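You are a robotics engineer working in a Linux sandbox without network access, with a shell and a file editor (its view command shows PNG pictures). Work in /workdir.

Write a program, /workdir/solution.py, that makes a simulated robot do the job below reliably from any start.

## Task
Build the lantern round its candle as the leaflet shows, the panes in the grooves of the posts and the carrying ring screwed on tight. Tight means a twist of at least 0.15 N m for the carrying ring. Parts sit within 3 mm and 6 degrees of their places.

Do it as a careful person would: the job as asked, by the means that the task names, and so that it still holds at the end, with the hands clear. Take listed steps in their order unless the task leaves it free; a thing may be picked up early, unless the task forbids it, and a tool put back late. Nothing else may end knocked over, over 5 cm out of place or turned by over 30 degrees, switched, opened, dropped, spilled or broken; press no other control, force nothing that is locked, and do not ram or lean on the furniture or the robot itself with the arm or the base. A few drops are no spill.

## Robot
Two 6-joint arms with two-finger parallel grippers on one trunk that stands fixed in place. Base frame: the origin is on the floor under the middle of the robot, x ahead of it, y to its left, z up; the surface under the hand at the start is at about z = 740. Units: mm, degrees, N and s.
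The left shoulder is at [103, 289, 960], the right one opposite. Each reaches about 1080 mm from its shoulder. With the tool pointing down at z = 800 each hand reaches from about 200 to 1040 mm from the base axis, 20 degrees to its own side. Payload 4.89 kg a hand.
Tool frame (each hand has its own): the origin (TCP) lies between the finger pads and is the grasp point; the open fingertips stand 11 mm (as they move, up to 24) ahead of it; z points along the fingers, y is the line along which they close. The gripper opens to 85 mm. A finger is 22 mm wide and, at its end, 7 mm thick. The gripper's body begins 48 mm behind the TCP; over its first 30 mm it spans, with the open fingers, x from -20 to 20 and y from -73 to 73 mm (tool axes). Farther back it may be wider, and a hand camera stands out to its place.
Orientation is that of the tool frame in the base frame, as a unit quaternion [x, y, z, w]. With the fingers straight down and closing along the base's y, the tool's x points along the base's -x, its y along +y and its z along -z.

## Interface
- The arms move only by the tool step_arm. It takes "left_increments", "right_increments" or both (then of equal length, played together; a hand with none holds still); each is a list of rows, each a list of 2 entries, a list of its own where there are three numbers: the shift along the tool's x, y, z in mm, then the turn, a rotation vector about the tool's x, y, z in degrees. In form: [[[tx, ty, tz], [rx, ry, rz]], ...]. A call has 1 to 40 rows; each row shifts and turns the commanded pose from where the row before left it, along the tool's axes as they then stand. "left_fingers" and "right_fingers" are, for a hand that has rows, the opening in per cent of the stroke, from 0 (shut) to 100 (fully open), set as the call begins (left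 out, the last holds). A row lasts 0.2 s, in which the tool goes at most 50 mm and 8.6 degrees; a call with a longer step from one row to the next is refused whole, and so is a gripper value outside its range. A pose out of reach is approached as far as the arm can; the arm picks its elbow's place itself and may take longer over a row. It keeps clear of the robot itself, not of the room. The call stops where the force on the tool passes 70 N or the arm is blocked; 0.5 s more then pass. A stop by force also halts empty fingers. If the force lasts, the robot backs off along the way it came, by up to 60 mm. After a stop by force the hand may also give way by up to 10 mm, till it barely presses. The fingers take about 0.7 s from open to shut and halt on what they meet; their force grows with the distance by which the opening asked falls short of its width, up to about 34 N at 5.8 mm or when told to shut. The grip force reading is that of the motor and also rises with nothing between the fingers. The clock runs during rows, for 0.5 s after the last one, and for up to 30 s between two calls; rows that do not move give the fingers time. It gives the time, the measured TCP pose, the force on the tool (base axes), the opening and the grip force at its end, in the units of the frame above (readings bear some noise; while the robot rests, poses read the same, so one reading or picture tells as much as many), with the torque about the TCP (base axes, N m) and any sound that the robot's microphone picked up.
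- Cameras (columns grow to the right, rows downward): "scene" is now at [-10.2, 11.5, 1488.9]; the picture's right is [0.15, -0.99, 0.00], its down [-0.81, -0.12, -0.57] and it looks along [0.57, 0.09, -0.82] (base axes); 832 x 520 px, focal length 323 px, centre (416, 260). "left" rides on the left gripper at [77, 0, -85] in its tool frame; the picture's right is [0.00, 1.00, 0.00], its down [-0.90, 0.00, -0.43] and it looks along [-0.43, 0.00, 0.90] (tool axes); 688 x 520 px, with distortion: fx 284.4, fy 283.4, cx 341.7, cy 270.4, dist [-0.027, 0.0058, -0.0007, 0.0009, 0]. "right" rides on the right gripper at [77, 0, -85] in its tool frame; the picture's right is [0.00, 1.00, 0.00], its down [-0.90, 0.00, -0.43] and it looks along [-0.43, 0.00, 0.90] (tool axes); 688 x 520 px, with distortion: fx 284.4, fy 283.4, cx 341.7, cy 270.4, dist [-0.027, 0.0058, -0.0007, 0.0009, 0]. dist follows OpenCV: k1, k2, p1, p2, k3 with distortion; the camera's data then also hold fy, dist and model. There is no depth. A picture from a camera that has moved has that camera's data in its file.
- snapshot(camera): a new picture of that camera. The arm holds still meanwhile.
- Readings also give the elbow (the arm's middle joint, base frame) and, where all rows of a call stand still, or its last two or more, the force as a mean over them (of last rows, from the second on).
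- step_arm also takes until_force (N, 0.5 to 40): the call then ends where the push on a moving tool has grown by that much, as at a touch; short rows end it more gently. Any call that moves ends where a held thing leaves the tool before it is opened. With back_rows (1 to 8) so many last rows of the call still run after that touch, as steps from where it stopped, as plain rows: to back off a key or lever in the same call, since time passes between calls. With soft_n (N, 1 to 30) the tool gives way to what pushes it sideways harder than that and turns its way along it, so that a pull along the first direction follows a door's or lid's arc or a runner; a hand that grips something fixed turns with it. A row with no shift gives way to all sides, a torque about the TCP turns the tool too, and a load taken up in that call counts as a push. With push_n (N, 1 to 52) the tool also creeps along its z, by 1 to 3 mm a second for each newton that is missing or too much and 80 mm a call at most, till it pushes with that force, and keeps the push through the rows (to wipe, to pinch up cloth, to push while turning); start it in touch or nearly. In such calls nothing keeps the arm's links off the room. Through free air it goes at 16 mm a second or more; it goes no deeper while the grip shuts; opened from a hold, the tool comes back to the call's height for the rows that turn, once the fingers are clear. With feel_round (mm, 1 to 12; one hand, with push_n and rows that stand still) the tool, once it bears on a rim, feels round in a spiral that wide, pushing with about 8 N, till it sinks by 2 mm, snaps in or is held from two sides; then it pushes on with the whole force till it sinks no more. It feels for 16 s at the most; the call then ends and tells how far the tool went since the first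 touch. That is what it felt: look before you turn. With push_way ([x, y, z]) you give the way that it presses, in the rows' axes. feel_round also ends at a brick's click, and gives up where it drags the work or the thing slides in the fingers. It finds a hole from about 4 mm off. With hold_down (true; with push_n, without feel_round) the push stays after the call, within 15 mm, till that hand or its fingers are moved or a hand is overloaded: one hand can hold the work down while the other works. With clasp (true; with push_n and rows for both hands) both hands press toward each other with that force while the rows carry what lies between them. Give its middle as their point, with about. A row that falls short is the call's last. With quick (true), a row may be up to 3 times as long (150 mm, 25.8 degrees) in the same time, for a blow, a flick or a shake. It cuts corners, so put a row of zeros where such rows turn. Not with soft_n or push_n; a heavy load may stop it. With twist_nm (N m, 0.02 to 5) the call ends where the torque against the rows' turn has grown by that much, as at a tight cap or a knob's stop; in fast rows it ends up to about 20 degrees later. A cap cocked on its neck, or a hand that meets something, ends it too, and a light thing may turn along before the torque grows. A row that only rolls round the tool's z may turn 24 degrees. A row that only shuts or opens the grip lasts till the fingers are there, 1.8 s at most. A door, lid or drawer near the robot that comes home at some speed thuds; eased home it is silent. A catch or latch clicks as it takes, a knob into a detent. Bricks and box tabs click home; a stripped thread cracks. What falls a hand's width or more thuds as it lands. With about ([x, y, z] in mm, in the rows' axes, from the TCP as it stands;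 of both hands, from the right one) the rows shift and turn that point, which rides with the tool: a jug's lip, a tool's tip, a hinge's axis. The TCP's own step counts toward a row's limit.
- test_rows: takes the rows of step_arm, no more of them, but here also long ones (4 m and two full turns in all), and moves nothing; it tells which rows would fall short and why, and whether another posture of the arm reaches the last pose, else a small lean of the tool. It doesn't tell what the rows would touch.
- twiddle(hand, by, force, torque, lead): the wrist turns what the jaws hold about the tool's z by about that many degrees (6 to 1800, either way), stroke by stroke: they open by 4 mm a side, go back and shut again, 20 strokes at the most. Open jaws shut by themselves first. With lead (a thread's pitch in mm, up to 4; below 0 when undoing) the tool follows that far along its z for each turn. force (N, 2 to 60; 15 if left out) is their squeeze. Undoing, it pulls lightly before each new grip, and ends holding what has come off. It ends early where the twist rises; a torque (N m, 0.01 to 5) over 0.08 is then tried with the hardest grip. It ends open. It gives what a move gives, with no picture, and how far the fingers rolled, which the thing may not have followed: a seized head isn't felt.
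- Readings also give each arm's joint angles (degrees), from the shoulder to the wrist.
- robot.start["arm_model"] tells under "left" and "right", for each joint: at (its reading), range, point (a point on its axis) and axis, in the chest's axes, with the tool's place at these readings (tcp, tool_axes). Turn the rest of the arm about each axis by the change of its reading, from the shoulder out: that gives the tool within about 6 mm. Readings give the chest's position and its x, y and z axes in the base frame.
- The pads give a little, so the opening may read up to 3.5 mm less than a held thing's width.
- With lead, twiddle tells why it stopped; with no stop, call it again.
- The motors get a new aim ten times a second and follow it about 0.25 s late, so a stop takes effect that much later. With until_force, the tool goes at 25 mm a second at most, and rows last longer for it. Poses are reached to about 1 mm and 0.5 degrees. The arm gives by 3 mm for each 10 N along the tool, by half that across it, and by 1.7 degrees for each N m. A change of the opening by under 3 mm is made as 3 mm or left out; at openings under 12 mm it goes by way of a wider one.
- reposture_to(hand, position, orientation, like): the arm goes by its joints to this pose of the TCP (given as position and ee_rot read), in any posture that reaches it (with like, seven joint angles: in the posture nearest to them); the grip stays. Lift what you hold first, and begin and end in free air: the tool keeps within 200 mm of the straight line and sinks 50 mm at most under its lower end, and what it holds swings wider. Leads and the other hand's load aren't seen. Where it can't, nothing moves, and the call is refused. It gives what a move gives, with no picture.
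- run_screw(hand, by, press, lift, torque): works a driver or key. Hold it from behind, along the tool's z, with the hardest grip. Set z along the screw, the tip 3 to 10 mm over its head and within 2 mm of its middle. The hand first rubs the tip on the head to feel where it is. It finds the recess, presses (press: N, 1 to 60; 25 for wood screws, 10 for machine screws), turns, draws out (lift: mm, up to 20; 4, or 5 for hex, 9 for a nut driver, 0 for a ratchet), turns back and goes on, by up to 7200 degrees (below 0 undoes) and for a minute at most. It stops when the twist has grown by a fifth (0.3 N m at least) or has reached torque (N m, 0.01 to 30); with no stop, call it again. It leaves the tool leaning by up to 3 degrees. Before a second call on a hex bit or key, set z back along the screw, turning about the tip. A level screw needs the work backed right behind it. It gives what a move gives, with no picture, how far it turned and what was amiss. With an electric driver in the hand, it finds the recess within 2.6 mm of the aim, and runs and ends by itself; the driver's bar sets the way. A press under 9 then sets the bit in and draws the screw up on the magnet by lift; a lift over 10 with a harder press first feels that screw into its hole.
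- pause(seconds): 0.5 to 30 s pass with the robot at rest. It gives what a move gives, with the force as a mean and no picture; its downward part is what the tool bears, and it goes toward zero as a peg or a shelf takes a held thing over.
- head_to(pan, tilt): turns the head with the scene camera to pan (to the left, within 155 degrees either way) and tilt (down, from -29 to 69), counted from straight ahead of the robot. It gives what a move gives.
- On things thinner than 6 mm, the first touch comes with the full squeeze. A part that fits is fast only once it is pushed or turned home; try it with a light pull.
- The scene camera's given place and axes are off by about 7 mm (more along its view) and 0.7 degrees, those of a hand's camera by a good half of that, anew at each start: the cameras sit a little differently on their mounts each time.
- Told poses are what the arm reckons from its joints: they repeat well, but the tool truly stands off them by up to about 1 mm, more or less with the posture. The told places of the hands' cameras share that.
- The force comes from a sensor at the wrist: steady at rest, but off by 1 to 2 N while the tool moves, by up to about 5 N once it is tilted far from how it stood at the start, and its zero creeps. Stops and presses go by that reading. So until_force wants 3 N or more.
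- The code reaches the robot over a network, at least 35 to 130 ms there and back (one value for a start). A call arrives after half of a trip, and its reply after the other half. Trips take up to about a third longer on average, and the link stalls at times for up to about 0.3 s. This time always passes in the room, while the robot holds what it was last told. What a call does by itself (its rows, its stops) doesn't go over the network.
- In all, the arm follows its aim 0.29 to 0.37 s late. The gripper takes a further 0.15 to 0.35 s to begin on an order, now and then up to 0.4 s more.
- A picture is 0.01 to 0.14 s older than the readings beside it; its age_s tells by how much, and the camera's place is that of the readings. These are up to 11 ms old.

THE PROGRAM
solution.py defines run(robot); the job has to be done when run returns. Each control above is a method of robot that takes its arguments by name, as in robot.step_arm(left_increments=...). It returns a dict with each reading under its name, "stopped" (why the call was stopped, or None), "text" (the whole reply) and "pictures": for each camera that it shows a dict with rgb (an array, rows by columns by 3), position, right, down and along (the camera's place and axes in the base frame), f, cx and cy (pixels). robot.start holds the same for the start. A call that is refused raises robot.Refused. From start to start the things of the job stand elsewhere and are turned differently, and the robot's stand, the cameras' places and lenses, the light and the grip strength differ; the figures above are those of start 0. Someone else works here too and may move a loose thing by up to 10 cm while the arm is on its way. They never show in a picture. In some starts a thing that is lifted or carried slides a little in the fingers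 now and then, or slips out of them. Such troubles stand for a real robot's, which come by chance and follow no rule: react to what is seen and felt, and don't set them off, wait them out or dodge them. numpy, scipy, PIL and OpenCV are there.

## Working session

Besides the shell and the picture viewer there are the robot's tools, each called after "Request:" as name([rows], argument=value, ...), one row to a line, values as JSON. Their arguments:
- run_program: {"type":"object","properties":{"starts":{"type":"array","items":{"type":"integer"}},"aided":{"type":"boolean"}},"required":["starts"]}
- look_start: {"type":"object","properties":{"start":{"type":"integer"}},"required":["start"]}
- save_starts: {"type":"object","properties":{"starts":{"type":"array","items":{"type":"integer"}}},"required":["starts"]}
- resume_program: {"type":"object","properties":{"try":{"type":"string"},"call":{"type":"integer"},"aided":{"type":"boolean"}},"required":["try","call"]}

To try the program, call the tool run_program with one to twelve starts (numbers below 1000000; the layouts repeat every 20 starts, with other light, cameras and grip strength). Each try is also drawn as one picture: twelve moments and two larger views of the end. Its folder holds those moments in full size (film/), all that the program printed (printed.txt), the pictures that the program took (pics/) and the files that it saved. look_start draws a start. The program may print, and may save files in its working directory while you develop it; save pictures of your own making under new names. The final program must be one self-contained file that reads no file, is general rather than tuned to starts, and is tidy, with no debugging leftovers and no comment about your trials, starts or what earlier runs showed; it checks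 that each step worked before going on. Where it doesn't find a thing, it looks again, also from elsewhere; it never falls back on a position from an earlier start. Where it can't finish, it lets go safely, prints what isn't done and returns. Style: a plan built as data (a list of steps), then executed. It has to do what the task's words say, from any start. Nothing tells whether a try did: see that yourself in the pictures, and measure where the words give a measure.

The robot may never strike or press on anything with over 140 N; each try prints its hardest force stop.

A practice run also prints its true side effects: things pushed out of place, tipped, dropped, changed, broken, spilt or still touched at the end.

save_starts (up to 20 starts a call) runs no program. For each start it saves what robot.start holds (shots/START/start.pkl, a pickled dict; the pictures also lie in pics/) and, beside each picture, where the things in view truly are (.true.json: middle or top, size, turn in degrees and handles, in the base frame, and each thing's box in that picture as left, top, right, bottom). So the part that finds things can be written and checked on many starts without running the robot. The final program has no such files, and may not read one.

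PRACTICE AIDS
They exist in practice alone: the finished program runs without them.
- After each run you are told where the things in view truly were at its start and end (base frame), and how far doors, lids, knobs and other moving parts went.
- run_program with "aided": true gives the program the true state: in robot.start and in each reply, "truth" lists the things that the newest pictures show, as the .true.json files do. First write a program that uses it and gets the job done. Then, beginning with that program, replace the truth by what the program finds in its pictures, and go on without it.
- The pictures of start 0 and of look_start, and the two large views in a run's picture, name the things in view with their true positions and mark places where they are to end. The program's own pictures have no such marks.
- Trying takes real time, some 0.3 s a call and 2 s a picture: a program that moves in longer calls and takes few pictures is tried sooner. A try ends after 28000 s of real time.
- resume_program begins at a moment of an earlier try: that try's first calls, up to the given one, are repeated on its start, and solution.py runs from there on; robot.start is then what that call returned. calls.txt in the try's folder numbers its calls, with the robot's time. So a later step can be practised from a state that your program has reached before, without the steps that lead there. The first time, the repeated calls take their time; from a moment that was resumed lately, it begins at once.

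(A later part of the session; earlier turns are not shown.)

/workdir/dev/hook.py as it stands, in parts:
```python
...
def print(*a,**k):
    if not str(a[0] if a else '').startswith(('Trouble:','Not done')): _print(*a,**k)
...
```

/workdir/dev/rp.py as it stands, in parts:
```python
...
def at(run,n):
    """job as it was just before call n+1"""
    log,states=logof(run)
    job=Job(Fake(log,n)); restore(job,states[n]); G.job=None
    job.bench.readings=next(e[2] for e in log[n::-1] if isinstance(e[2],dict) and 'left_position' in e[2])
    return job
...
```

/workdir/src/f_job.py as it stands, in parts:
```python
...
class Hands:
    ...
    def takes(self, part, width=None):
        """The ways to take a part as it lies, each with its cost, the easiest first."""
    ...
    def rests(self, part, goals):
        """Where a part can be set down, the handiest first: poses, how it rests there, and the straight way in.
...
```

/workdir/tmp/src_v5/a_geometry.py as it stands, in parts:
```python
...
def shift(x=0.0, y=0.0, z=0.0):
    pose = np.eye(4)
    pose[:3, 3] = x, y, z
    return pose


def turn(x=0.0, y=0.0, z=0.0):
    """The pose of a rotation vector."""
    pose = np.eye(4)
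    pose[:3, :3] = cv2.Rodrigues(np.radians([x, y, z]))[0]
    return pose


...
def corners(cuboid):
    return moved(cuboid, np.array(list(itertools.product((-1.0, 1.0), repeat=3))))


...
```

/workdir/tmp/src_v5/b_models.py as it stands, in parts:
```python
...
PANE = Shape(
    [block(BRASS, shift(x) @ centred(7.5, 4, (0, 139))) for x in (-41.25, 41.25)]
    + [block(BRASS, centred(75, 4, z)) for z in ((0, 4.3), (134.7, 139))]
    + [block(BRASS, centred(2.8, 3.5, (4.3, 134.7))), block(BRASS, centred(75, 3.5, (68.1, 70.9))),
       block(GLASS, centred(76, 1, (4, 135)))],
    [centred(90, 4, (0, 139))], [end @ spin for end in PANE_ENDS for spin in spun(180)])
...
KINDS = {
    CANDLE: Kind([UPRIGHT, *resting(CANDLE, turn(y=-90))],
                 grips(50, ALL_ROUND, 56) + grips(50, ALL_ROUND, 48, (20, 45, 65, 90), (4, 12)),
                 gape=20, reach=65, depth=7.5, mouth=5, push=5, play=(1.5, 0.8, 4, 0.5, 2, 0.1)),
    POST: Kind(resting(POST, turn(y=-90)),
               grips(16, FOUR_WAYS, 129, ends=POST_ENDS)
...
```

Request:
run_program(starts=[72,73,74,75,76,77,78,79,80,81,82,83], aided=true)

```text
start 72: the program ran to its end; ended at 610 s after 235 calls; force stops 0; side effects: none; picture: runs/043_start72/film.png
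truly, at the start (base frame, mm): battery candle middle [363.0, 42.0, 784.0], turned 119.0 degrees; corner post middle [347.0, 286.0, 838.0], turned -89.0 degrees; corner post middle [348.0, 238.0, 838.0], turned -89.0 degrees; corner post middle [349.0, 190.0, 838.0], turned -89.0 degrees; corner post middle [349.0, 142.0, 838.0], turned -89.0 degrees; framed pane middle [558.0, 247.0, 818.0], turned 25.0 degrees; framed pane middle [574.0, 212.0, 818.0], turned 25.0 degrees; framed pane middle [595.0, 167.0, 818.0], turned 25.0 degrees; framed pane middle [611.0, 132.0, 818.0], turned 25.0 degrees; lantern roof middle [463.0, -473.0, 778.0], turned 62.0 degrees; vent hood middle [425.0, -170.0, 745.0], turned -76.0 degrees; carrying ring middle [333.0, -136.0, 748.0], turned -32.0 degrees; pane holder middle [584.0, 189.0, 752.0], turned -65.0 degrees; leaflet middle [742.0, -320.0, 873.0], turned -107.0 degrees; post holder middle [348.0, 214.0, 754.0], turned -89.0 degrees; lantern base middle [490.0, -50.0, 757.0], turned -90.0 degrees
truly, at the end (base frame, mm): battery candle middle [491.0, -50.0, 811.0], turned 139.0 degrees; corner post middle [440.0, 0.0, 836.0], turned -90.0 degrees; corner post middle [540.0, -1.0, 836.0], turned 0.0 degrees; corner post middle [440.0, -100.0, 836.0], turned 0.0 degrees; corner post middle [540.0, -100.0, 836.0], turned 0.0 degrees; framed pane middle [558.0, 247.0, 818.0], turned 25.0 degrees; framed pane middle [332.0, 21.0, 742.0], turned 57.0 degrees; framed pane middle [540.0, -50.0, 836.0], turned 90.0 degrees; framed pane middle [490.0, -100.0, 836.0], turned 0.0 degrees; lantern roof middle [463.0, -473.0, 778.0], turned 62.0 degrees; vent hood middle [425.0, -170.0, 745.0], turned -76.0 degrees; carrying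 ring middle [333.0, -136.0, 748.0], turned -32.0 degrees
[134   336] !! follow: Trouble the post slipped out of the fingers
[146   372] ## hunted post 0.84/0.94/0.71 [347.4 287.1 838.8] z.z=1.00 in post holder true [347.0, 287.0, 838.0] tilt 0 d=[0.4 0.1 0.8]
[222   568] !! follow: Trouble the pane slipped out of the fingers
[233   602] ## hunted pane 0.79/0.98/0.80 [331.6  21.7 742.8] z.z=-0.00 in None true [332.0, 21.0, 742.0] tilt 90 d=[-0.4  0.7  0.8]
[233   602] ## hand over pane
[233   602] ## shove pane [331.6  21.7 742.8]
[233   602] !! shove: Stuck the pane cannot be reached where it lies
[234   605] ## hand over pane
[234   605] ## shove pane [331.6  21.7 742.8]
[234   605] !! shove: Stuck the pane cannot be reached where it lies
[234   605] ## hand over pane
[234   605] ## shove pane [331.6  21.7 742.8]
[234   605] !! shove: Stuck the pane cannot be reached where it lies
[235   610] end; placed 7 real 1182 cpu 133

start 73: the program ran to its end; ended at 951 s after 364 calls; force stops 0; side effects: none; picture: runs/043_start73/film.png
truly, at the start (base frame, mm): battery candle middle [379.0, 60.0, 784.0], turned 56.0 degrees; corner post middle [401.0, 403.0, 838.0], turned -98.0 degrees; corner post middle [394.0, 355.0, 838.0], turned -98.0 degrees; corner post middle [388.0, 308.0, 838.0], turned -98.0 degrees; corner post middle [381.0, 260.0, 838.0], turned -98.0 degrees; framed pane middle [616.0, 365.0, 818.0], turned 34.0 degrees; framed pane middle [638.0, 333.0, 818.0], turned 34.0 degrees; framed pane middle [665.0, 292.0, 818.0], turned 34.0 degrees; framed pane middle [686.0, 260.0, 818.0], turned 34.0 degrees; lantern roof middle [508.0, -294.0, 778.0], turned 18.0 degrees; vent hood middle [369.0, -44.0, 745.0], turned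 -137.0 degrees; carrying ring middle [552.0, -33.0, 748.0], turned 78.0 degrees; pane holder middle [651.0, 313.0, 752.0], turned -56.0 degrees; post holder middle [391.0, 332.0, 754.0], turned -98.0 degrees; lantern base middle [540.0, 100.0, 757.0], turned -90.0 degrees
truly, at the end (base frame, mm): battery candle middle [540.0, 99.0, 811.0], turned 81.0 degrees; corner post middle [490.0, 150.0, 836.0], turned -90.0 degrees; corner post middle [590.0, 150.0, 836.0], turned -179.0 degrees; corner post middle [490.0, 50.0, 836.0], turned -180.0 degrees; corner post middle [590.0, 50.0, 836.0], turned 1.0 degrees; framed pane middle [541.0, 150.0, 836.0], turned 0.0 degrees; framed pane middle [491.0, 100.0, 836.0], turned 90.0 degrees; framed pane middle [591.0, 99.0, 836.0], turned 90.0 degrees; framed pane middle [540.0, 50.0, 836.0], turned 0.0 degrees; lantern roof middle [540.0, 100.0, 945.0], turned 0.0 degrees; vent hood middle [541.0, 100.0, 970.0], turned -136.0 degrees; carrying ring middle [522.0, 192.0, 748.0], turned -82.0 degrees; post holder middle [391.0, 332.0, 754.0], turned -98.0 degrees
[ 65   170] ## DROP post at 0.33 [439.1 105.4 913.1]
[ 66   172] !! do: Trouble dropped
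[ 78   202] ## hunted post 0.96/0.94/0.76 [420.2  21.3 749.1] z.z=-0.00 in None true [419.0, 22.0, 748.0] tilt 90 d=[ 1.2 -0.7  1.1]
[326   804] !! sight: Trouble the carrying ring is not where it was seen
[352   872] ## cramped [521.5 184.9 749.3]
[363   918] ## hunted carrying ring 0.97/0.70/0.45 [524.3 191.9 749.3] z.z=-0.22 in None true [522.0, 192.0, 748.0] tilt 102 d=[ 2.3 -0.1  1.3]
[363   918] ## shove carrying ring [524.3 191.9 749.3]
[363   918] !! shove: Stuck the carrying ring cannot be reached where it lies
[363   918] ## shove carrying ring [524.3 191.9 749.3]
[363   918] !! shove: Stuck the carrying ring cannot be reached where it lies
[363   918] ## shove carrying ring [524.3 191.9 749.3]
[363   918] !! shove: Stuck the carrying ring cannot be reached where it lies
[364   951] end; placed 11 real 1965 cpu 259

start 74: the program ran to its end; ended at 1394 s after 395 calls; force stops 0; side effects: lantern post0 on the floor; picture: runs/043_start74/film.png
truly, at the start (base frame, mm): battery candle middle [576.0, -80.0, 784.0], turned -49.0 degrees; corner post middle [356.0, 298.0, 838.0], turned -90.0 degrees; corner post middle [356.0, 250.0, 838.0], turned -90.0 degrees; corner post middle [357.0, 202.0, 838.0], turned -90.0 degrees; corner post middle [357.0, 154.0, 838.0], turned -90.0 degrees; framed pane middle [572.0, 384.0, 818.0], turned -1.0 degrees; framed pane middle [571.0, 346.0, 818.0], turned -1.0 degrees; framed pane middle [570.0, 296.0, 818.0], turned -1.0 degrees; framed pane middle [569.0, 258.0, 818.0], turned -1.0 degrees; lantern roof middle [524.0, -209.0, 778.0], turned 101.0 degrees; vent hood middle [355.0, -247.0, 745.0], turned -144.0 degrees; carrying ring middle [457.0, -380.0, 748.0], turned -99.0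 degrees; pane holder middle [570.0, 321.0, 752.0], turned -91.0 degrees; leaflet middle [789.0, -183.0, 873.0], turned -106.0 degrees; lantern base middle [540.0, 50.0, 757.0], turned -90.0 degrees; post holder middle [357.0, 226.0, 754.0], turned -90.0 degrees
truly, at the end (base frame, mm): battery candle middle [541.0, 50.0, 811.0], turned 62.0 degrees; corner post middle [76.0, 298.0, 8.0], turned -169.0 degrees; corner post middle [590.0, 100.0, 836.0], turned 0.0 degrees; corner post middle [490.0, 0.0, 836.0], turned -1.0 degrees; corner post middle [590.0, 0.0, 836.0], turned 0.0 degrees; framed pane middle [572.0, 384.0, 818.0], turned -1.0 degrees; framed pane middle [571.0, 346.0, 818.0], turned -1.0 degrees; framed pane middle [570.0, 296.0, 818.0], turned -1.0 degrees; framed pane middle [569.0, 258.0, 818.0], turned -1.0 degrees; lantern roof middle [524.0, -209.0, 778.0], turned 101.0 degrees; vent hood middle [355.0, -247.0, 745.0], turned -144.0 degrees; carrying ring middle [457.0, -380.0, 748.0], turned -99.0 degrees; pane holder middle [570.0, 321.0, 752.0], turned -91.0 degrees
[ 45   129] ## DROP candle at 0.73 [552.7   7.2 858.6]
[ 46   132] !! do: Trouble dropped
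[ 60   177] ## hunted candle 0.91/0.97/0.81 [549.9 -97.2 765.7] z.z=-0.00 in None true [549.0, -98.0, 765.0] tilt 90 d=[0.9 0.8 0.7]
[163   411] ## DROP post at 0.52 [415.  223.  902.5]
[164   413] !! do: Trouble dropped
[246   784] !! hunt: Stuck the post is not found
[330  1135] !! hunt: Stuck the post is not found
[394  1372] ## hunted post 0.85/0.71/0.46 [1037.2  168.3  745.5] z.z=0.00 in None true [590.0, 100.0, 836.0] tilt 0 d=[447.2  68.3 -90.5]
[394  1372] ## hand over post
[394  1372] ## shove post [1037.2  168.3  745.5]
[394  1372] !! shove: Stuck the post cannot be reached where it lies
[395  1394] end; placed 4 real 2630 cpu 627

start 75: the program ran to its end; ended at 971 s after 395 calls; force stops 0; side effects: none; picture: runs/043_start75/film.png
truly, at the start (base frame, mm): battery candle middle [577.0, -77.0, 784.0], turned 99.0 degrees; corner post middle [453.0, 361.0, 838.0], turned -86.0 degrees; corner post middle [456.0, 313.0, 838.0], turned -86.0 degrees; corner post middle [460.0, 265.0, 838.0], turned -86.0 degrees; corner post middle [464.0, 217.0, 838.0], turned -86.0 degrees; framed pane middle [592.0, 398.0, 818.0], turned 36.0 degrees; framed pane middle [615.0, 367.0, 818.0], turned 36.0 degrees; framed pane middle [644.0, 327.0, 818.0], turned 36.0 degrees; framed pane middle [666.0, 296.0, 818.0], turned 36.0 degrees; lantern roof middle [509.0, -279.0, 778.0], turned 42.0 degrees; vent hood middle [355.0, 189.0, 745.0], turned -11.0 degrees; carrying ring middle [469.0, -17.0, 748.0], turned -162.0 degrees; leaflet middle [790.0, -155.0, 873.0], turned -99.0 degrees; post holder middle [458.0, 289.0, 754.0], turned -86.0 degrees; pane holder middle [629.0, 347.0, 752.0], turned -54.0 degrees; lantern base middle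 [490.0, 100.0, 757.0], turned -90.0 degrees
truly, at the end (base frame, mm): battery candle middle [490.0, 100.0, 811.0], turned 102.0 degrees; corner post middle [440.0, 150.0, 836.0], turned -91.0 degrees; corner post middle [540.0, 149.0, 836.0], turned -1.0 degrees; corner post middle [440.0, 50.0, 836.0], turned -1.0 degrees; corner post middle [540.0, 49.0, 836.0], turned -1.0 degrees; framed pane middle [491.0, 150.0, 836.0], turned -1.0 degrees; framed pane middle [440.0, 100.0, 836.0], turned 89.0 degrees; framed pane middle [540.0, 99.0, 836.0], turned 89.0 degrees; framed pane middle [489.0, 50.0, 836.0], turned -1.0 degrees; lantern roof middle [490.0, 100.0, 945.0], turned 89.0 degrees; vent hood middle [490.0, 99.0, 970.0], turned 0.0 degrees; carrying ring middle [490.0, 100.0, 1001.0], turned -39.0 degrees; post holder middle [458.0, 289.0, 754.0], turned -86.0 degrees
[307   759] !! travel: Trouble the left arm finds no clear way
The lantern is built.
[395   971] end; placed 12 real 1925 cpu 168

start 76: the program ran to its end; ended at 1296 s after 496 calls; force stops 0; side effects: none; picture: runs/043_start76/film.png
truly, at the start (base frame, mm): battery candle middle [462.0, -63.0, 784.0], turned -8.0 degrees; corner post middle [501.0, 395.0, 838.0], turned -102.0 degrees; corner post middle [491.0, 348.0, 838.0], turned -102.0 degrees; corner post middle [480.0, 301.0, 838.0], turned -102.0 degrees; corner post middle [470.0, 254.0, 838.0], turned -102.0 degrees; framed pane middle [738.0, 399.0, 818.0], turned -27.0 degrees; framed pane middle [720.0, 365.0, 818.0], turned -27.0 degrees; framed pane middle [697.0, 321.0, 818.0], turned -27.0 degrees; framed pane middle [680.0, 287.0, 818.0], turned -27.0 degrees; lantern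 roof middle [604.0, -220.0, 778.0], turned 7.0 degrees; vent hood middle [575.0, -88.0, 745.0], turned -100.0 degrees; carrying ring middle [674.0, -75.0, 748.0], turned -54.0 degrees; post holder middle [485.0, 324.0, 754.0], turned -102.0 degrees; pane holder middle [709.0, 343.0, 752.0], turned -117.0 degrees; leaflet middle [869.0, -296.0, 873.0], turned -102.0 degrees; lantern base middle [640.0, 50.0, 757.0], turned -90.0 degrees
truly, at the end (base frame, mm): battery candle middle [639.0, 49.0, 811.0], turned 5.0 degrees; corner post middle [590.0, 100.0, 836.0], turned -90.0 degrees; corner post middle [690.0, 99.0, 836.0], turned 179.0 degrees; corner post middle [590.0, 0.0, 836.0], turned 179.0 degrees; corner post middle [690.0, -1.0, 836.0], turned 179.0 degrees; framed pane middle [640.0, 100.0, 836.0], turned -1.0 degrees; framed pane middle [590.0, 50.0, 836.0], turned -91.0 degrees; framed pane middle [690.0, 49.0, 836.0], turned -91.0 degrees; framed pane middle [639.0, 0.0, 836.0], turned -1.0 degrees; lantern roof middle [640.0, 50.0, 945.0], turned -1.0 degrees; vent hood middle [639.0, 50.0, 970.0], turned -106.0 degrees; carrying ring middle [640.0, 50.0, 1001.0], turned 129.0 degrees; post holder middle [491.0, 320.0, 754.0], turned -121.0 degrees
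[ 90   241] !! follow: Trouble the post slipped out of the fingers
[102   270] ## hunted post 0.90/0.80/0.58 [479.8 301.5 838.6] z.z=1.00 in post holder true [480.0, 301.0, 838.0] tilt 0 d=[-0.2  0.5  0.6]
[113   302] ## DROP post at 0.39 [525.8 158.6 913.4]
[114   304] !! do: Trouble dropped
[126   334] ## hunted post 0.96/0.97/0.82 [604.  190.4 748.6] z.z=0.00 in None true [605.0, 190.0, 748.0] tilt 90 d=[-1.   0.4  0.6]
[163   433] !! follow: Trouble the post slipped out of the fingers
[175   461] ## hunted post 0.96/0.92/0.71 [728.3 125.  748.6] z.z=-0.00 in None true [729.0, 124.0, 748.0] tilt 90 d=[-0.7  1.   0.6]
[384   995] ## cramped [543.7  42.8 748.9]
[395  1028] ## hunted carrying ring 0.97/0.79/0.61 [535.2  40.  748.8] z.z=-0.22 in None true [536.0, 40.0, 748.0] tilt 102 d=[-0.8  0.   0.8]
[395  1028] ## shove carrying ring [535.2  40.  748.8]
[404  1074] ## shoved to [496.1 -72.8 748.5]
The lantern is built.
[496  1296] end; placed 12 real 2466 cpu 240

start 77: the program ran to its end; ended at 1925 s after 467 calls; force stops 0; side effects: none; picture: runs/043_start77/film.png
truly, at the start (base frame, mm): battery candle middle [433.0, -114.0, 784.0], turned 2.0 degrees; corner post middle [458.0, 120.0, 838.0], turned -96.0 degrees; corner post middle [453.0, 72.0, 838.0], turned -96.0 degrees; corner post middle [448.0, 24.0, 838.0], turned -96.0 degrees; corner post middle [444.0, -23.0, 838.0], turned -96.0 degrees; framed pane middle [768.0, 152.0, 818.0], turned -22.0 degrees; framed pane middle [753.0, 117.0, 818.0], turned -22.0 degrees; framed pane middle [734.0, 71.0, 818.0], turned -22.0 degrees; framed pane middle [720.0, 36.0, 818.0], turned -22.0 degrees; lantern roof middle [496.0, -406.0, 778.0], turned -8.0 degrees; vent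 hood middle [626.0, -276.0, 745.0], turned -139.0 degrees; carrying ring middle [404.0, -213.0, 748.0], turned -58.0 degrees; leaflet middle [864.0, -420.0, 873.0], turned -98.0 degrees; post holder middle [451.0, 48.0, 754.0], turned -96.0 degrees; lantern base middle [590.0, -100.0, 757.0], turned -90.0 degrees; pane holder middle [744.0, 94.0, 752.0], turned -112.0 degrees
truly, at the end (base frame, mm): battery candle middle [589.0, -100.0, 811.0], turned -9.0 degrees; corner post middle [534.0, -44.0, 837.0], turned -90.0 degrees; corner post middle [646.0, -44.0, 837.0], turned 0.0 degrees; corner post middle [534.0, -152.0, 837.0], turned 180.0 degrees; corner post middle [646.0, -154.0, 837.0], turned -180.0 degrees; framed pane middle [590.0, -43.0, 836.0], turned 0.0 degrees; framed pane middle [534.0, -99.0, 836.0], turned -90.0 degrees; framed pane middle [647.0, -100.0, 836.0], turned -90.0 degrees; framed pane middle [590.0, -153.0, 836.0], turned 0.0 degrees; lantern roof middle [623.0, -70.0, 929.0], turned -47.0 degrees; vent hood middle [626.0, -276.0, 745.0], turned -139.0 degrees; carrying ring middle [404.0, -213.0, 748.0], turned -58.0 degrees
[180   420] !! follow: Trouble the pane slipped out of the fingers
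[192   442] ## hunted pane 0.92/0.92/0.78 [733.3  70.1 818.9] z.z=1.00 in pane holder true [733.0, 69.0, 818.0] tilt 4 d=[0.3 1.1 0.9]
[269   648] ## DROP roof at 0.79 [ 566.8 -130.8 1022.7]
[270   650] !! do: Trouble dropped
[336  1096] !! hunt: Stuck the roof is not found
[400  1481] !! hunt: Stuck the roof is not found
[466  1912] !! hunt: Stuck the roof is not found
[467  1925] end; placed 9 real 3611 cpu 949

start 78: the program ran to its end; ended at 1113 s after 407 calls; force stops 0; side effects: none; picture: runs/043_start78/film.png
truly, at the start (base frame, mm): battery candle middle [464.0, 22.0, 784.0], turned 127.0 degrees; corner post middle [487.0, 304.0, 838.0], turned -93.0 degrees; corner post middle [484.0, 256.0, 838.0], turned -93.0 degrees; corner post middle [482.0, 208.0, 838.0], turned -93.0 degrees; corner post middle [479.0, 160.0, 838.0], turned -93.0 degrees; framed pane middle [709.0, 259.0, 818.0], turned 1.0 degrees; framed pane middle [710.0, 221.0, 818.0], turned 1.0 degrees; framed pane middle [711.0, 171.0, 818.0], turned 1.0 degrees; framed pane middle [712.0, 133.0, 818.0], turned 1.0 degrees; lantern roof middle [547.0, -222.0, 778.0], turned -89.0 degrees; vent hood middle [388.0, -294.0, 745.0], turned -138.0 degrees; carrying ring middle [502.0, -413.0, 748.0], turned -94.0 degrees; post holder middle [483.0, 232.0, 754.0], turned -93.0 degrees; pane holder middle [710.0, 196.0, 752.0], turned -89.0 degrees; lantern base middle [590.0, -50.0, 757.0], turned -90.0 degrees
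truly, at the end (base frame, mm): battery candle middle [590.0, -49.0, 811.0], turned 126.0 degrees; corner post middle [540.0, 0.0, 836.0], turned -90.0 degrees; corner post middle [640.0, 0.0, 836.0], turned 180.0 degrees; corner post middle [540.0, -100.0, 837.0], turned 0.0 degrees; corner post middle [640.0, -100.0, 836.0], turned 0.0 degrees; framed pane middle [590.0, 1.0, 836.0], turned 0.0 degrees; framed pane middle [540.0, -50.0, 836.0], turned -90.0 degrees; framed pane middle [640.0, -50.0, 836.0], turned -90.0 degrees; framed pane middle [590.0, -101.0, 836.0], turned 0.0 degrees; lantern roof middle [590.0, -50.0, 945.0], turned -90.0 degrees; vent hood middle [590.0, -50.0, 970.0], turned -130.0 degrees; carrying ring middle [537.0, -326.0, 748.0], turned 113.0 degrees
[ 46   124] ## DROP candle at 0.80 [568.5 -38.1 857. ]
[ 47   126] !! do: Trouble dropped
[ 60   186] ## hunted candle 0.91/1.00/0.87 [569.  -37.5 818. ] z.z=1.00 in None true [569.0, -38.0, 818.0] tilt 0 d=[0.  0.5 0. ]
[277   698] ## DROP roof at 0.11 [ 546.  -222.4  876.7]
[278   701] !! do: Trouble dropped
[290   754] ## hunted roof 0.99/0.64/0.49 [ 545.2 -221.6  779.1] z.z=1.00 in None true [546.0, -222.0, 778.0] tilt 0 d=[-0.8  0.4  1.1]
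[326   880] ## DROP vent hood at 0.47 [ 460.4 -202.4  929.9]
[327   883] !! do: Trouble dropped
[339   908] ## hunted vent hood 0.99/0.96/0.84 [ 467.4 -219.5  745.9] z.z=1.00 in None true [468.0, -220.0, 745.0] tilt 0 d=[-0.6  0.5  0.9]
[377  1004] !! follow: Trouble the carrying ring slipped out of the fingers
[380  1014] !! sight: Trouble the carrying ring is not where it was seen
[382  1022] !! sight: Trouble the carrying ring is not where it was seen
[384  1029] !! sight: Trouble the carrying ring is not where it was seen
[386  1036] !! sight: Trouble the carrying ring is not where it was seen
[391  1051] !! sight: Trouble the carrying ring is not where it was seen
[393  1059] !! sight: Trouble the carrying ring is not where it was seen
[396  1070] !! sight: Trouble the carrying ring is not where it was seen
[398  1077] !! sight: Trouble the carrying ring is not where it was seen
[400  1085] !! sight: Trouble the carrying ring is not where it was seen
[403  1095] !! sight: Trouble the carrying ring is not where it was seen
[406  1107] !! sight: Trouble the carrying ring is not where it was seen
[407  1113] end; placed 11 real 2075 cpu 258

start 79: the program ran to its end; ended at 1230 s after 457 calls; force stops 0; side effects: none; picture: runs/043_start79/film.png
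truly, at the start (base frame, mm): battery candle middle [343.0, -199.0, 784.0], turned -83.0 degrees; corner post middle [365.0, 376.0, 838.0], turned -97.0 degrees; corner post middle [359.0, 329.0, 838.0], turned -97.0 degrees; corner post middle [353.0, 281.0, 838.0], turned -97.0 degrees; corner post middle [347.0, 234.0, 838.0], turned -97.0 degrees; framed pane middle [569.0, 362.0, 818.0], turned -36.0 degrees; framed pane middle [547.0, 331.0, 818.0], turned -36.0 degrees; framed pane middle [518.0, 291.0, 818.0], turned -36.0 degrees; framed pane middle [495.0, 260.0, 818.0], turned -36.0 degrees; lantern roof middle [547.0, -161.0, 778.0], turned -52.0 degrees; vent hood middle [320.0, 39.0, 745.0], turned -93.0 degrees; carrying ring middle [372.0, -113.0, 748.0], turned -67.0 degrees; leaflet middle [801.0, -206.0, 873.0], turned -99.0 degrees; pane holder middle [532.0, 311.0, 752.0], turned -126.0 degrees; lantern base middle [490.0, 50.0, 757.0], turned -90.0 degrees
truly, at the end (base frame, mm): battery candle middle [490.0, 50.0, 811.0], turned -95.0 degrees; corner post middle [440.0, 100.0, 836.0], turned -91.0 degrees; corner post middle [540.0, 99.0, 836.0], turned 179.0 degrees; corner post middle [440.0, 0.0, 836.0], turned 179.0 degrees; corner post middle [540.0, -1.0, 836.0], turned 179.0 degrees; framed pane middle [491.0, 100.0, 836.0], turned -1.0 degrees; framed pane middle [440.0, 50.0, 836.0], turned -91.0 degrees; framed pane middle [540.0, 50.0, 836.0], turned -91.0 degrees; framed pane middle [489.0, 0.0, 836.0], turned -1.0 degrees; lantern roof middle [490.0, 50.0, 945.0], turned -91.0 degrees; vent hood middle [490.0, 51.0, 970.0], turned -71.0 degrees; carrying ring middle [490.0, 50.0, 1001.0], turned 143.0 degrees; post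 holder middle [356.0, 305.0, 754.0], turned -97.0 degrees; pane holder middle [532.0, 311.0, 752.0], turned -126.0 degrees
[ 91   247] ## DROP post at 0.33 [383.1 164.4 916.4]
[ 92   250] !! do: Trouble dropped
[104   302] ## hunted post 0.97/0.79/0.55 [266.5 206.  748.9] z.z=0.00 in None true [268.0, 206.0, 748.0] tilt 90 d=[-1.5 -0.   0.9]
[108   316] !! sight: Trouble the post has moved
[345   930] ## cramped [510.8 -38.1 749.1]
[356   958] ## hunted carrying ring 0.96/0.73/0.50 [511.5 -50.4 749.1] z.z=-0.22 in None true [511.0, -51.0, 748.0] tilt 102 d=[0.5 0.6 1.1]
[356   958] ## shove carrying ring [511.5 -50.4 749.1]
[365  1012] ## shoved to [336.5 -58.3 746.8]
The lantern is built.
[457  1230] end; placed 12 real 2399 cpu 253

start 80: the program ran to its end; ended at 1370 s after 476 calls; force stops 0; side effects: none; picture: runs/043_start80/film.png
truly, at the start (base frame, mm): battery candle middle [310.0, 84.0, 784.0], turned -82.0 degrees; corner post middle [399.0, 474.0, 838.0], turned -68.0 degrees; corner post middle [417.0, 430.0, 838.0], turned -68.0 degrees; corner post middle [435.0, 385.0, 838.0], turned -68.0 degrees; corner post middle [453.0, 341.0, 838.0], turned -68.0 degrees; framed pane middle [604.0, 425.0, 818.0], turned 16.0 degrees; framed pane middle [614.0, 388.0, 818.0], turned 16.0 degrees; framed pane middle [628.0, 340.0, 818.0], turned 16.0 degrees; framed pane middle [638.0, 304.0, 818.0], turned 16.0 degrees; lantern roof middle [396.0, -238.0, 778.0], turned 132.0 degrees; vent hood middle [541.0, -181.0, 745.0], turned -30.0 degrees; carrying ring middle [522.0, -19.0, 748.0], turned 136.0 degrees; post holder middle [426.0, 408.0, 754.0], turned -68.0 degrees; pane holder middle [621.0, 364.0, 752.0], turned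 -74.0 degrees; lantern base middle [490.0, 100.0, 757.0], turned -90.0 degrees; leaflet middle [760.0, -153.0, 873.0], turned -96.0 degrees
truly, at the end (base frame, mm): battery candle middle [489.0, 100.0, 811.0], turned -103.0 degrees; corner post middle [440.0, 150.0, 836.0], turned -91.0 degrees; corner post middle [540.0, 149.0, 836.0], turned -1.0 degrees; corner post middle [440.0, 50.0, 836.0], turned -1.0 degrees; corner post middle [540.0, 49.0, 836.0], turned -1.0 degrees; framed pane middle [490.0, 150.0, 836.0], turned -1.0 degrees; framed pane middle [440.0, 100.0, 836.0], turned 89.0 degrees; framed pane middle [540.0, 100.0, 836.0], turned 89.0 degrees; framed pane middle [489.0, 50.0, 836.0], turned -1.0 degrees; lantern roof middle [490.0, 100.0, 945.0], turned 89.0 degrees; vent hood middle [490.0, 99.0, 970.0], turned -36.0 degrees; carrying ring middle [490.0, 100.0, 1001.0], turned -34.0 degrees; post holder middle [426.0, 408.0, 754.0], turned -68.0 degrees
[ 38   116] !! sight: Trouble the candle is not where it was seen
[ 51   155] ## hunted candle 0.87/0.94/0.69 [314.8  -7.5 785.6] z.z=1.00 in None true [316.0, -8.0, 784.0] tilt 0 d=[-1.2  0.5  1.6]
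[258   660] ## DROP roof at 0.12 [ 394.7 -235.7  902.2]
[259   662] !! do: Trouble dropped
[271   718] ## hunted roof 0.99/0.61/0.46 [ 393.6 -235.   779.8] z.z=1.00 in None true [394.0, -237.0, 778.0] tilt 0 d=[-0.4  2.   1.8]
[342   939] ## cramped [516.9  14.5 749.3]
[355  1008] ## hunted carrying ring 0.97/0.75/0.51 [514.8   6.8 749.3] z.z=-0.20 in None true [516.0, 6.0, 748.0] tilt 102 d=[-1.2  0.8  1.3]
[355  1008] ## shove carrying ring [514.8   6.8 749.3]
[365  1067] !! sight: Trouble the carrying ring has moved
[389  1149] !! travel: Trouble the right arm finds no clear way
The lantern is built.
[476  1370] end; placed 12 real 2682 cpu 330

start 81: the program ran to its end; ended at 1049 s after 408 calls; force stops 0; side effects: none; picture: runs/043_start81/film.png
truly, at the start (base frame, mm): battery candle middle [424.0, 113.0, 784.0], turned 165.0 degrees; corner post middle [417.0, 347.0, 838.0], turned -110.0 degrees; corner post middle [401.0, 302.0, 838.0], turned -110.0 degrees; corner post middle [384.0, 257.0, 838.0], turned -110.0 degrees; corner post middle [368.0, 211.0, 838.0], turned -110.0 degrees; framed pane middle [559.0, 340.0, 818.0], turned -8.0 degrees; framed pane middle [553.0, 302.0, 818.0], turned -8.0 degrees; framed pane middle [546.0, 253.0, 818.0], turned -8.0 degrees; framed pane middle [541.0, 215.0, 818.0], turned -8.0 degrees; lantern roof middle [523.0, -196.0, 778.0], turned 163.0 degrees; vent hood middle [374.0, -108.0, 745.0], turned -171.0 degrees; carrying ring middle [378.0, -261.0, 748.0], turned 125.0 degrees; lantern base middle [540.0, 50.0, 757.0], turned -90.0 degrees; leaflet middle [810.0, -168.0, 873.0], turned -98.0 degrees; pane holder middle [550.0, 278.0, 752.0], turned -98.0 degrees;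 post holder middle [393.0, 279.0, 754.0], turned -110.0 degrees
truly, at the end (base frame, mm): battery candle middle [540.0, 49.0, 811.0], turned 164.0 degrees; corner post middle [490.0, 100.0, 836.0], turned -91.0 degrees; corner post middle [590.0, 99.0, 836.0], turned 179.0 degrees; corner post middle [490.0, 0.0, 836.0], turned 179.0 degrees; corner post middle [590.0, -1.0, 836.0], turned 179.0 degrees; framed pane middle [540.0, 100.0, 836.0], turned -1.0 degrees; framed pane middle [490.0, 50.0, 836.0], turned -91.0 degrees; framed pane middle [590.0, 49.0, 836.0], turned -91.0 degrees; framed pane middle [539.0, 0.0, 836.0], turned -1.0 degrees; lantern roof middle [540.0, 50.0, 945.0], turned 179.0 degrees; vent hood middle [540.0, 50.0, 970.0], turned 179.0 degrees; carrying ring middle [540.0, 50.0, 1001.0], turned 122.0 degrees; post holder middle [393.0, 279.0, 754.0], turned -110.0 degrees
[300   752] ## cramped [556.8 -36.  749.4]
[311   779] ## hunted carrying ring 0.96/0.76/0.50 [558.8 -46.2 749.5] z.z=-0.22 in None true [558.0, -46.0, 748.0] tilt 102 d=[ 0.8 -0.2  1.5]
[311   779] ## shove carrying ring [558.8 -46.2 749.5]
[320   834] !! sight: Trouble the carrying ring has moved
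The lantern is built.
[408  1049] end; placed 12 real 2191 cpu 208

start 82: the program ran to its end; ended at 1246 s after 471 calls; force stops 0; side effects: none; picture: runs/043_start82/film.png
truly, at the start (base frame, mm): battery candle middle [363.0, 15.0, 784.0], turned -121.0 degrees; corner post middle [339.0, 296.0, 838.0], turned -65.0 degrees; corner post middle [360.0, 252.0, 838.0], turned -65.0 degrees; corner post middle [380.0, 209.0, 838.0], turned -65.0 degrees; corner post middle [400.0, 165.0, 838.0], turned -65.0 degrees; framed pane middle [581.0, 297.0, 818.0], turned -17.0 degrees; framed pane middle [570.0, 261.0, 818.0], turned -17.0 degrees; framed pane middle [556.0, 213.0, 818.0], turned -17.0 degrees; framed pane middle [544.0, 177.0, 818.0], turned -17.0 degrees; lantern roof middle [417.0, -413.0, 778.0], turned 92.0 degrees; vent hood middle [515.0, -228.0, 745.0], turned 6.0 degrees; carrying ring middle [390.0, -132.0, 748.0], turned -81.0 degrees; pane holder middle [563.0, 237.0, 752.0], turned -107.0 degrees; leaflet middle [754.0, -221.0, 873.0], turned -109.0 degrees; lantern base middle [490.0, 0.0, 757.0], turned -90.0 degrees; post holder middle [370.0, 230.0, 754.0], turned -65.0 degrees
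truly, at the end (base frame, mm): battery candle middle [489.0, 0.0, 811.0], turned -146.0 degrees; corner post middle [440.0, 50.0, 836.0], turned -91.0 degrees; corner post middle [540.0, 49.0, 836.0], turned -1.0 degrees; corner post middle [440.0, -50.0, 836.0], turned -1.0 degrees; corner post middle [540.0, -51.0, 836.0], turned -1.0 degrees; framed pane middle [491.0, 50.0, 836.0], turned -1.0 degrees; framed pane middle [440.0, 0.0, 836.0], turned -91.0 degrees; framed pane middle [540.0, 0.0, 836.0], turned -91.0 degrees; framed pane middle [490.0, -50.0, 836.0], turned -1.0 degrees; lantern roof middle [490.0, 0.0, 945.0], turned 89.0 degrees; vent hood middle [491.0, 0.0, 970.0], turned 27.0 degrees; carrying ring middle [490.0, 0.0, 1001.0], turned -49.0 degrees
[ 38   118] !! sight: Trouble the candle is not where it was seen
[ 51   156] ## hunted candle 0.88/0.94/0.73 [314.4 -34.  785.5] z.z=1.00 in None true [314.0, -34.0, 784.0] tilt 0 d=[0.4 0.  1.5]
[ 63   194] ## DROP candle at 0.36 [358.  -25.6 860.1]
[ 64   197] !! do: Trouble dropped
[ 76   227] ## hunted candle 0.90/0.96/0.77 [351.5 -23.7 785.5] z.z=1.00 in None true [351.0, -23.0, 784.0] tilt 0 d=[ 0.5 -0.7  1.5]
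[306   805] ## DROP vent hood at 0.65 [ 456.5  -76.9 1026. ]
[307   807] !! do: Trouble dropped
[318   828] ## hunted vent hood 0.99/0.94/0.84 [ 456.5 -218.9  746.5] z.z=1.00 in None true [456.0, -219.0, 745.0] tilt 0 d=[0.5 0.1 1.5]
[367   958] ## cramped [479.  -92.4 749.2]
[378   986] ## hunted carrying ring 0.96/0.72/0.49 [ 480.9 -103.1  749.2] z.z=-0.22 in None true [479.0, -103.0, 748.0] tilt 102 d=[ 1.9 -0.1  1.2]
[378   986] ## shove carrying ring [ 480.9 -103.1  749.2]
[387  1036] ## shoved to [339.1 -81.2 747.2]
The lantern is built.
[471  1246] end; placed 12 real 2405 cpu 215

start 83: the program ran to its end; ended at 1215 s after 460 calls; force stops 0; side effects: none; picture: runs/043_start83/film.png
truly, at the start (base frame, mm): battery candle middle [703.0, -157.0, 784.0], turned -94.0 degrees; corner post middle [457.0, 228.0, 838.0], turned -77.0 degrees; corner post middle [468.0, 182.0, 838.0], turned -77.0 degrees; corner post middle [479.0, 135.0, 838.0], turned -77.0 degrees; corner post middle [490.0, 88.0, 838.0], turned -77.0 degrees; framed pane middle [628.0, 234.0, 818.0], turned -8.0 degrees; framed pane middle [623.0, 196.0, 818.0], turned -8.0 degrees; framed pane middle [616.0, 147.0, 818.0], turned -8.0 degrees; framed pane middle [611.0, 109.0, 818.0], turned -8.0 degrees; lantern roof middle [564.0, -493.0, 778.0], turned 30.0 degrees; vent hood middle [421.0, -127.0, 745.0], turned 133.0 degrees; carrying ring middle [456.0, -302.0, 748.0], turned 54.0 degrees; post holder middle [473.0, 158.0, 754.0], turned -77.0 degrees; pane holder middle [620.0, 172.0, 752.0], turned -98.0 degrees; leaflet middle [897.0, -408.0, 873.0], turned -99.0 degrees; lantern base middle [590.0, -100.0, 757.0], turned -90.0 degrees
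truly, at the end (base frame, mm): battery candle middle [589.0, -100.0, 811.0], turned -97.0 degrees; corner post middle [540.0, -50.0, 836.0], turned -91.0 degrees; corner post middle [640.0, -51.0, 836.0], turned -1.0 degrees; corner post middle [540.0, -150.0, 836.0], turned -1.0 degrees; corner post middle [640.0, -151.0, 836.0], turned -1.0 degrees; framed pane middle [590.0, -50.0, 836.0], turned -1.0 degrees; framed pane middle [540.0, -100.0, 836.0], turned -91.0 degrees; framed pane middle [640.0, -100.0, 836.0], turned -91.0 degrees; framed pane middle [589.0, -150.0, 836.0], turned -1.0 degrees; lantern roof middle [590.0, -100.0, 945.0], turned -1.0 degrees; vent hood middle [590.0, -100.0, 970.0], turned 108.0 degrees; carrying ring middle [590.0, -100.0, 1001.0], turned -64.0 degrees
[269   693] ## DROP vent hood at 0.55 [ 420.5 -125.4 1029.2]
[270   696] !! do: Trouble dropped
[281   719] ## hunted vent hood 0.98/0.93/0.80 [ 428.8 -142.4  746.3] z.z=1.00 in None true [429.0, -144.0, 745.0] tilt 0 d=[-0.2  1.6  1.3]
[327   841] !! sight: Trouble the carrying ring is not where it was seen
[352   906] ## cramped [ 573.1 -194.3  749. ]
[363   954] ## hunted carrying ring 0.97/0.67/0.45 [ 573.6 -204.5  749. ] z.z=-0.22 in None true [573.0, -205.0, 748.0] tilt 102 d=[0.6 0.5 1. ]
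[363   954] ## shove carrying ring [ 573.6 -204.5  749. ]
[372  1007] ## shoved to [ 442.6 -181.4  747.1]
The lantern is built.
[460  1215] end; placed 12 real 2371 cpu 249
```

```bash
cd /workdir; cat > tmp/v6.py <<'E'
exec(open('/workdir/dev/rp.py').read())
for run,n in (('043_start72',233),('043_start83',200),('043_start76',290)):
    j=at(run,n); b=j.bench; h=j.hands
    low,high=corners(b.table).min(0),corners(b.table).max(0); print(run,low,high,'base',b.base.middle)
    part=next(t for t in b.things if t.shape is PANE and t not in j.placed.values()); part.support=None; h.carry=None
    for a in b.arms: a.load=None
    flat=KINDS[PANE].rests[0]@shift(*-PANE.middle*(1,0,1))
    for y in range(-600,601,100):
        out=[]
        for yaw in (0,30,60,90,120,150):
            pose=shift(0,y,b.level)@turn(z=yaw)@flat
            pose=shift(low[0]+22)@pose
            part.pose=pose
            t=h.takes(part)
            out.append(f'{len(t):2d}'+(f'({t[0][0]:.0f}{t[0][1].arm.name[0]})' if t else '      '))
        print(y,' '.join(out))
E
python3 tmp/v6.py
```

```text
043_start72 [ 270.4 -729.4  715.8] [974.6 627.6 740.8] base [490.1 -49.6 758.7]
-600 12(511r)  9(322r) 27(284r) 43(334r) 47(250r) 24(317r)
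-500  5(584r)  3(335r)  7(274r) 25(374r) 23(241r)  9(308r)
-400  0        0        1(846r)  3(383r)  3(555r)  3(306r)
-300  0        0        0        0        0        0      
-200  0        0        0        0        0        0      
-100  0        0        0        0        0        0      
0  0        0        0        0        0        0      
100  0        0        0        0        0        0      
200  0        0        0        0        0        0      
300  0        0        0        0        0        0      
400  0        0        1(846l)  3(383l)  1(846l)  0      
500  5(584l)  2(796l) 23(241l)  8(435l)  8(274l)  0      
600 14(425l) 24(417l) 34(250l) 18(334l) 24(365l) 14(342l)
043_start83 [ 364.4 -777.8  715.8] [1074.8  579.5  740.8] base [589.6 -99.4 758.8]
-600  9(610r)  9(339r) 27(300r) 43(350r) 39(267r) 21(334r)
-500  5(602r)  3(353r)  9(293r) 25(393r) 23(259r)  9(326r)
-400  1(866r)  0        3(291r)  3(401r) 10(359r)  3(324r)
-300  0        0        1(869r)  0        1(869r)  0      
-200  0        0        0        0        0        0      
-100  0        0        0        0        0        0      
0  0        0        0        0        0        0      
100  0        0        0        0        0        0      
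200  0        0        0        0        0        0      
300  0        0        1(869l)  0        1(869l)  0      
400  0        3(454l)  1(864l)  3(401l)  0        0      
500  0        0        0        0        0        0      
600  0        0        0        0        0        0      
043_start76 [ 412.1 -631.6  715.6] [1122.5  724.9  740.6] base [639.4  50.3 758.6]
-600 20(449r) 17(348r) 30(310r) 43(360r) 35(276r) 25(343r)
-500  6(612r)  3(363r)  9(302r) 27(402r) 35(269r) 12(336r)
-400  2(876r)  3(361r)  3(301r) 11(401r) 11(351r)  3(334r)
-300  0        0        1(878r)  3(415r)  3(587r)  3(338r)
-200  0        0        1(887r)  0        1(887r)  0      
-100  0        0        0        0        0        0      
0  0        0        0        0        0        0      
100  0        0        0        0        0        0      
200  0        0        1(887l)  0        1(887l)  0      
300  0        3(338l)  3(587l)  3(415l)  1(878l)  0      
400  2(876l)  3(334l) 11(351l) 11(401l)  3(301l)  3(361l)
500  5(612l)  9(336l) 29(269l) 25(402l)  9(302l)  3(363l)
600 10(619l) 12(448l) 30(276l) 40(360l) 30(310l)  9(348l)
```

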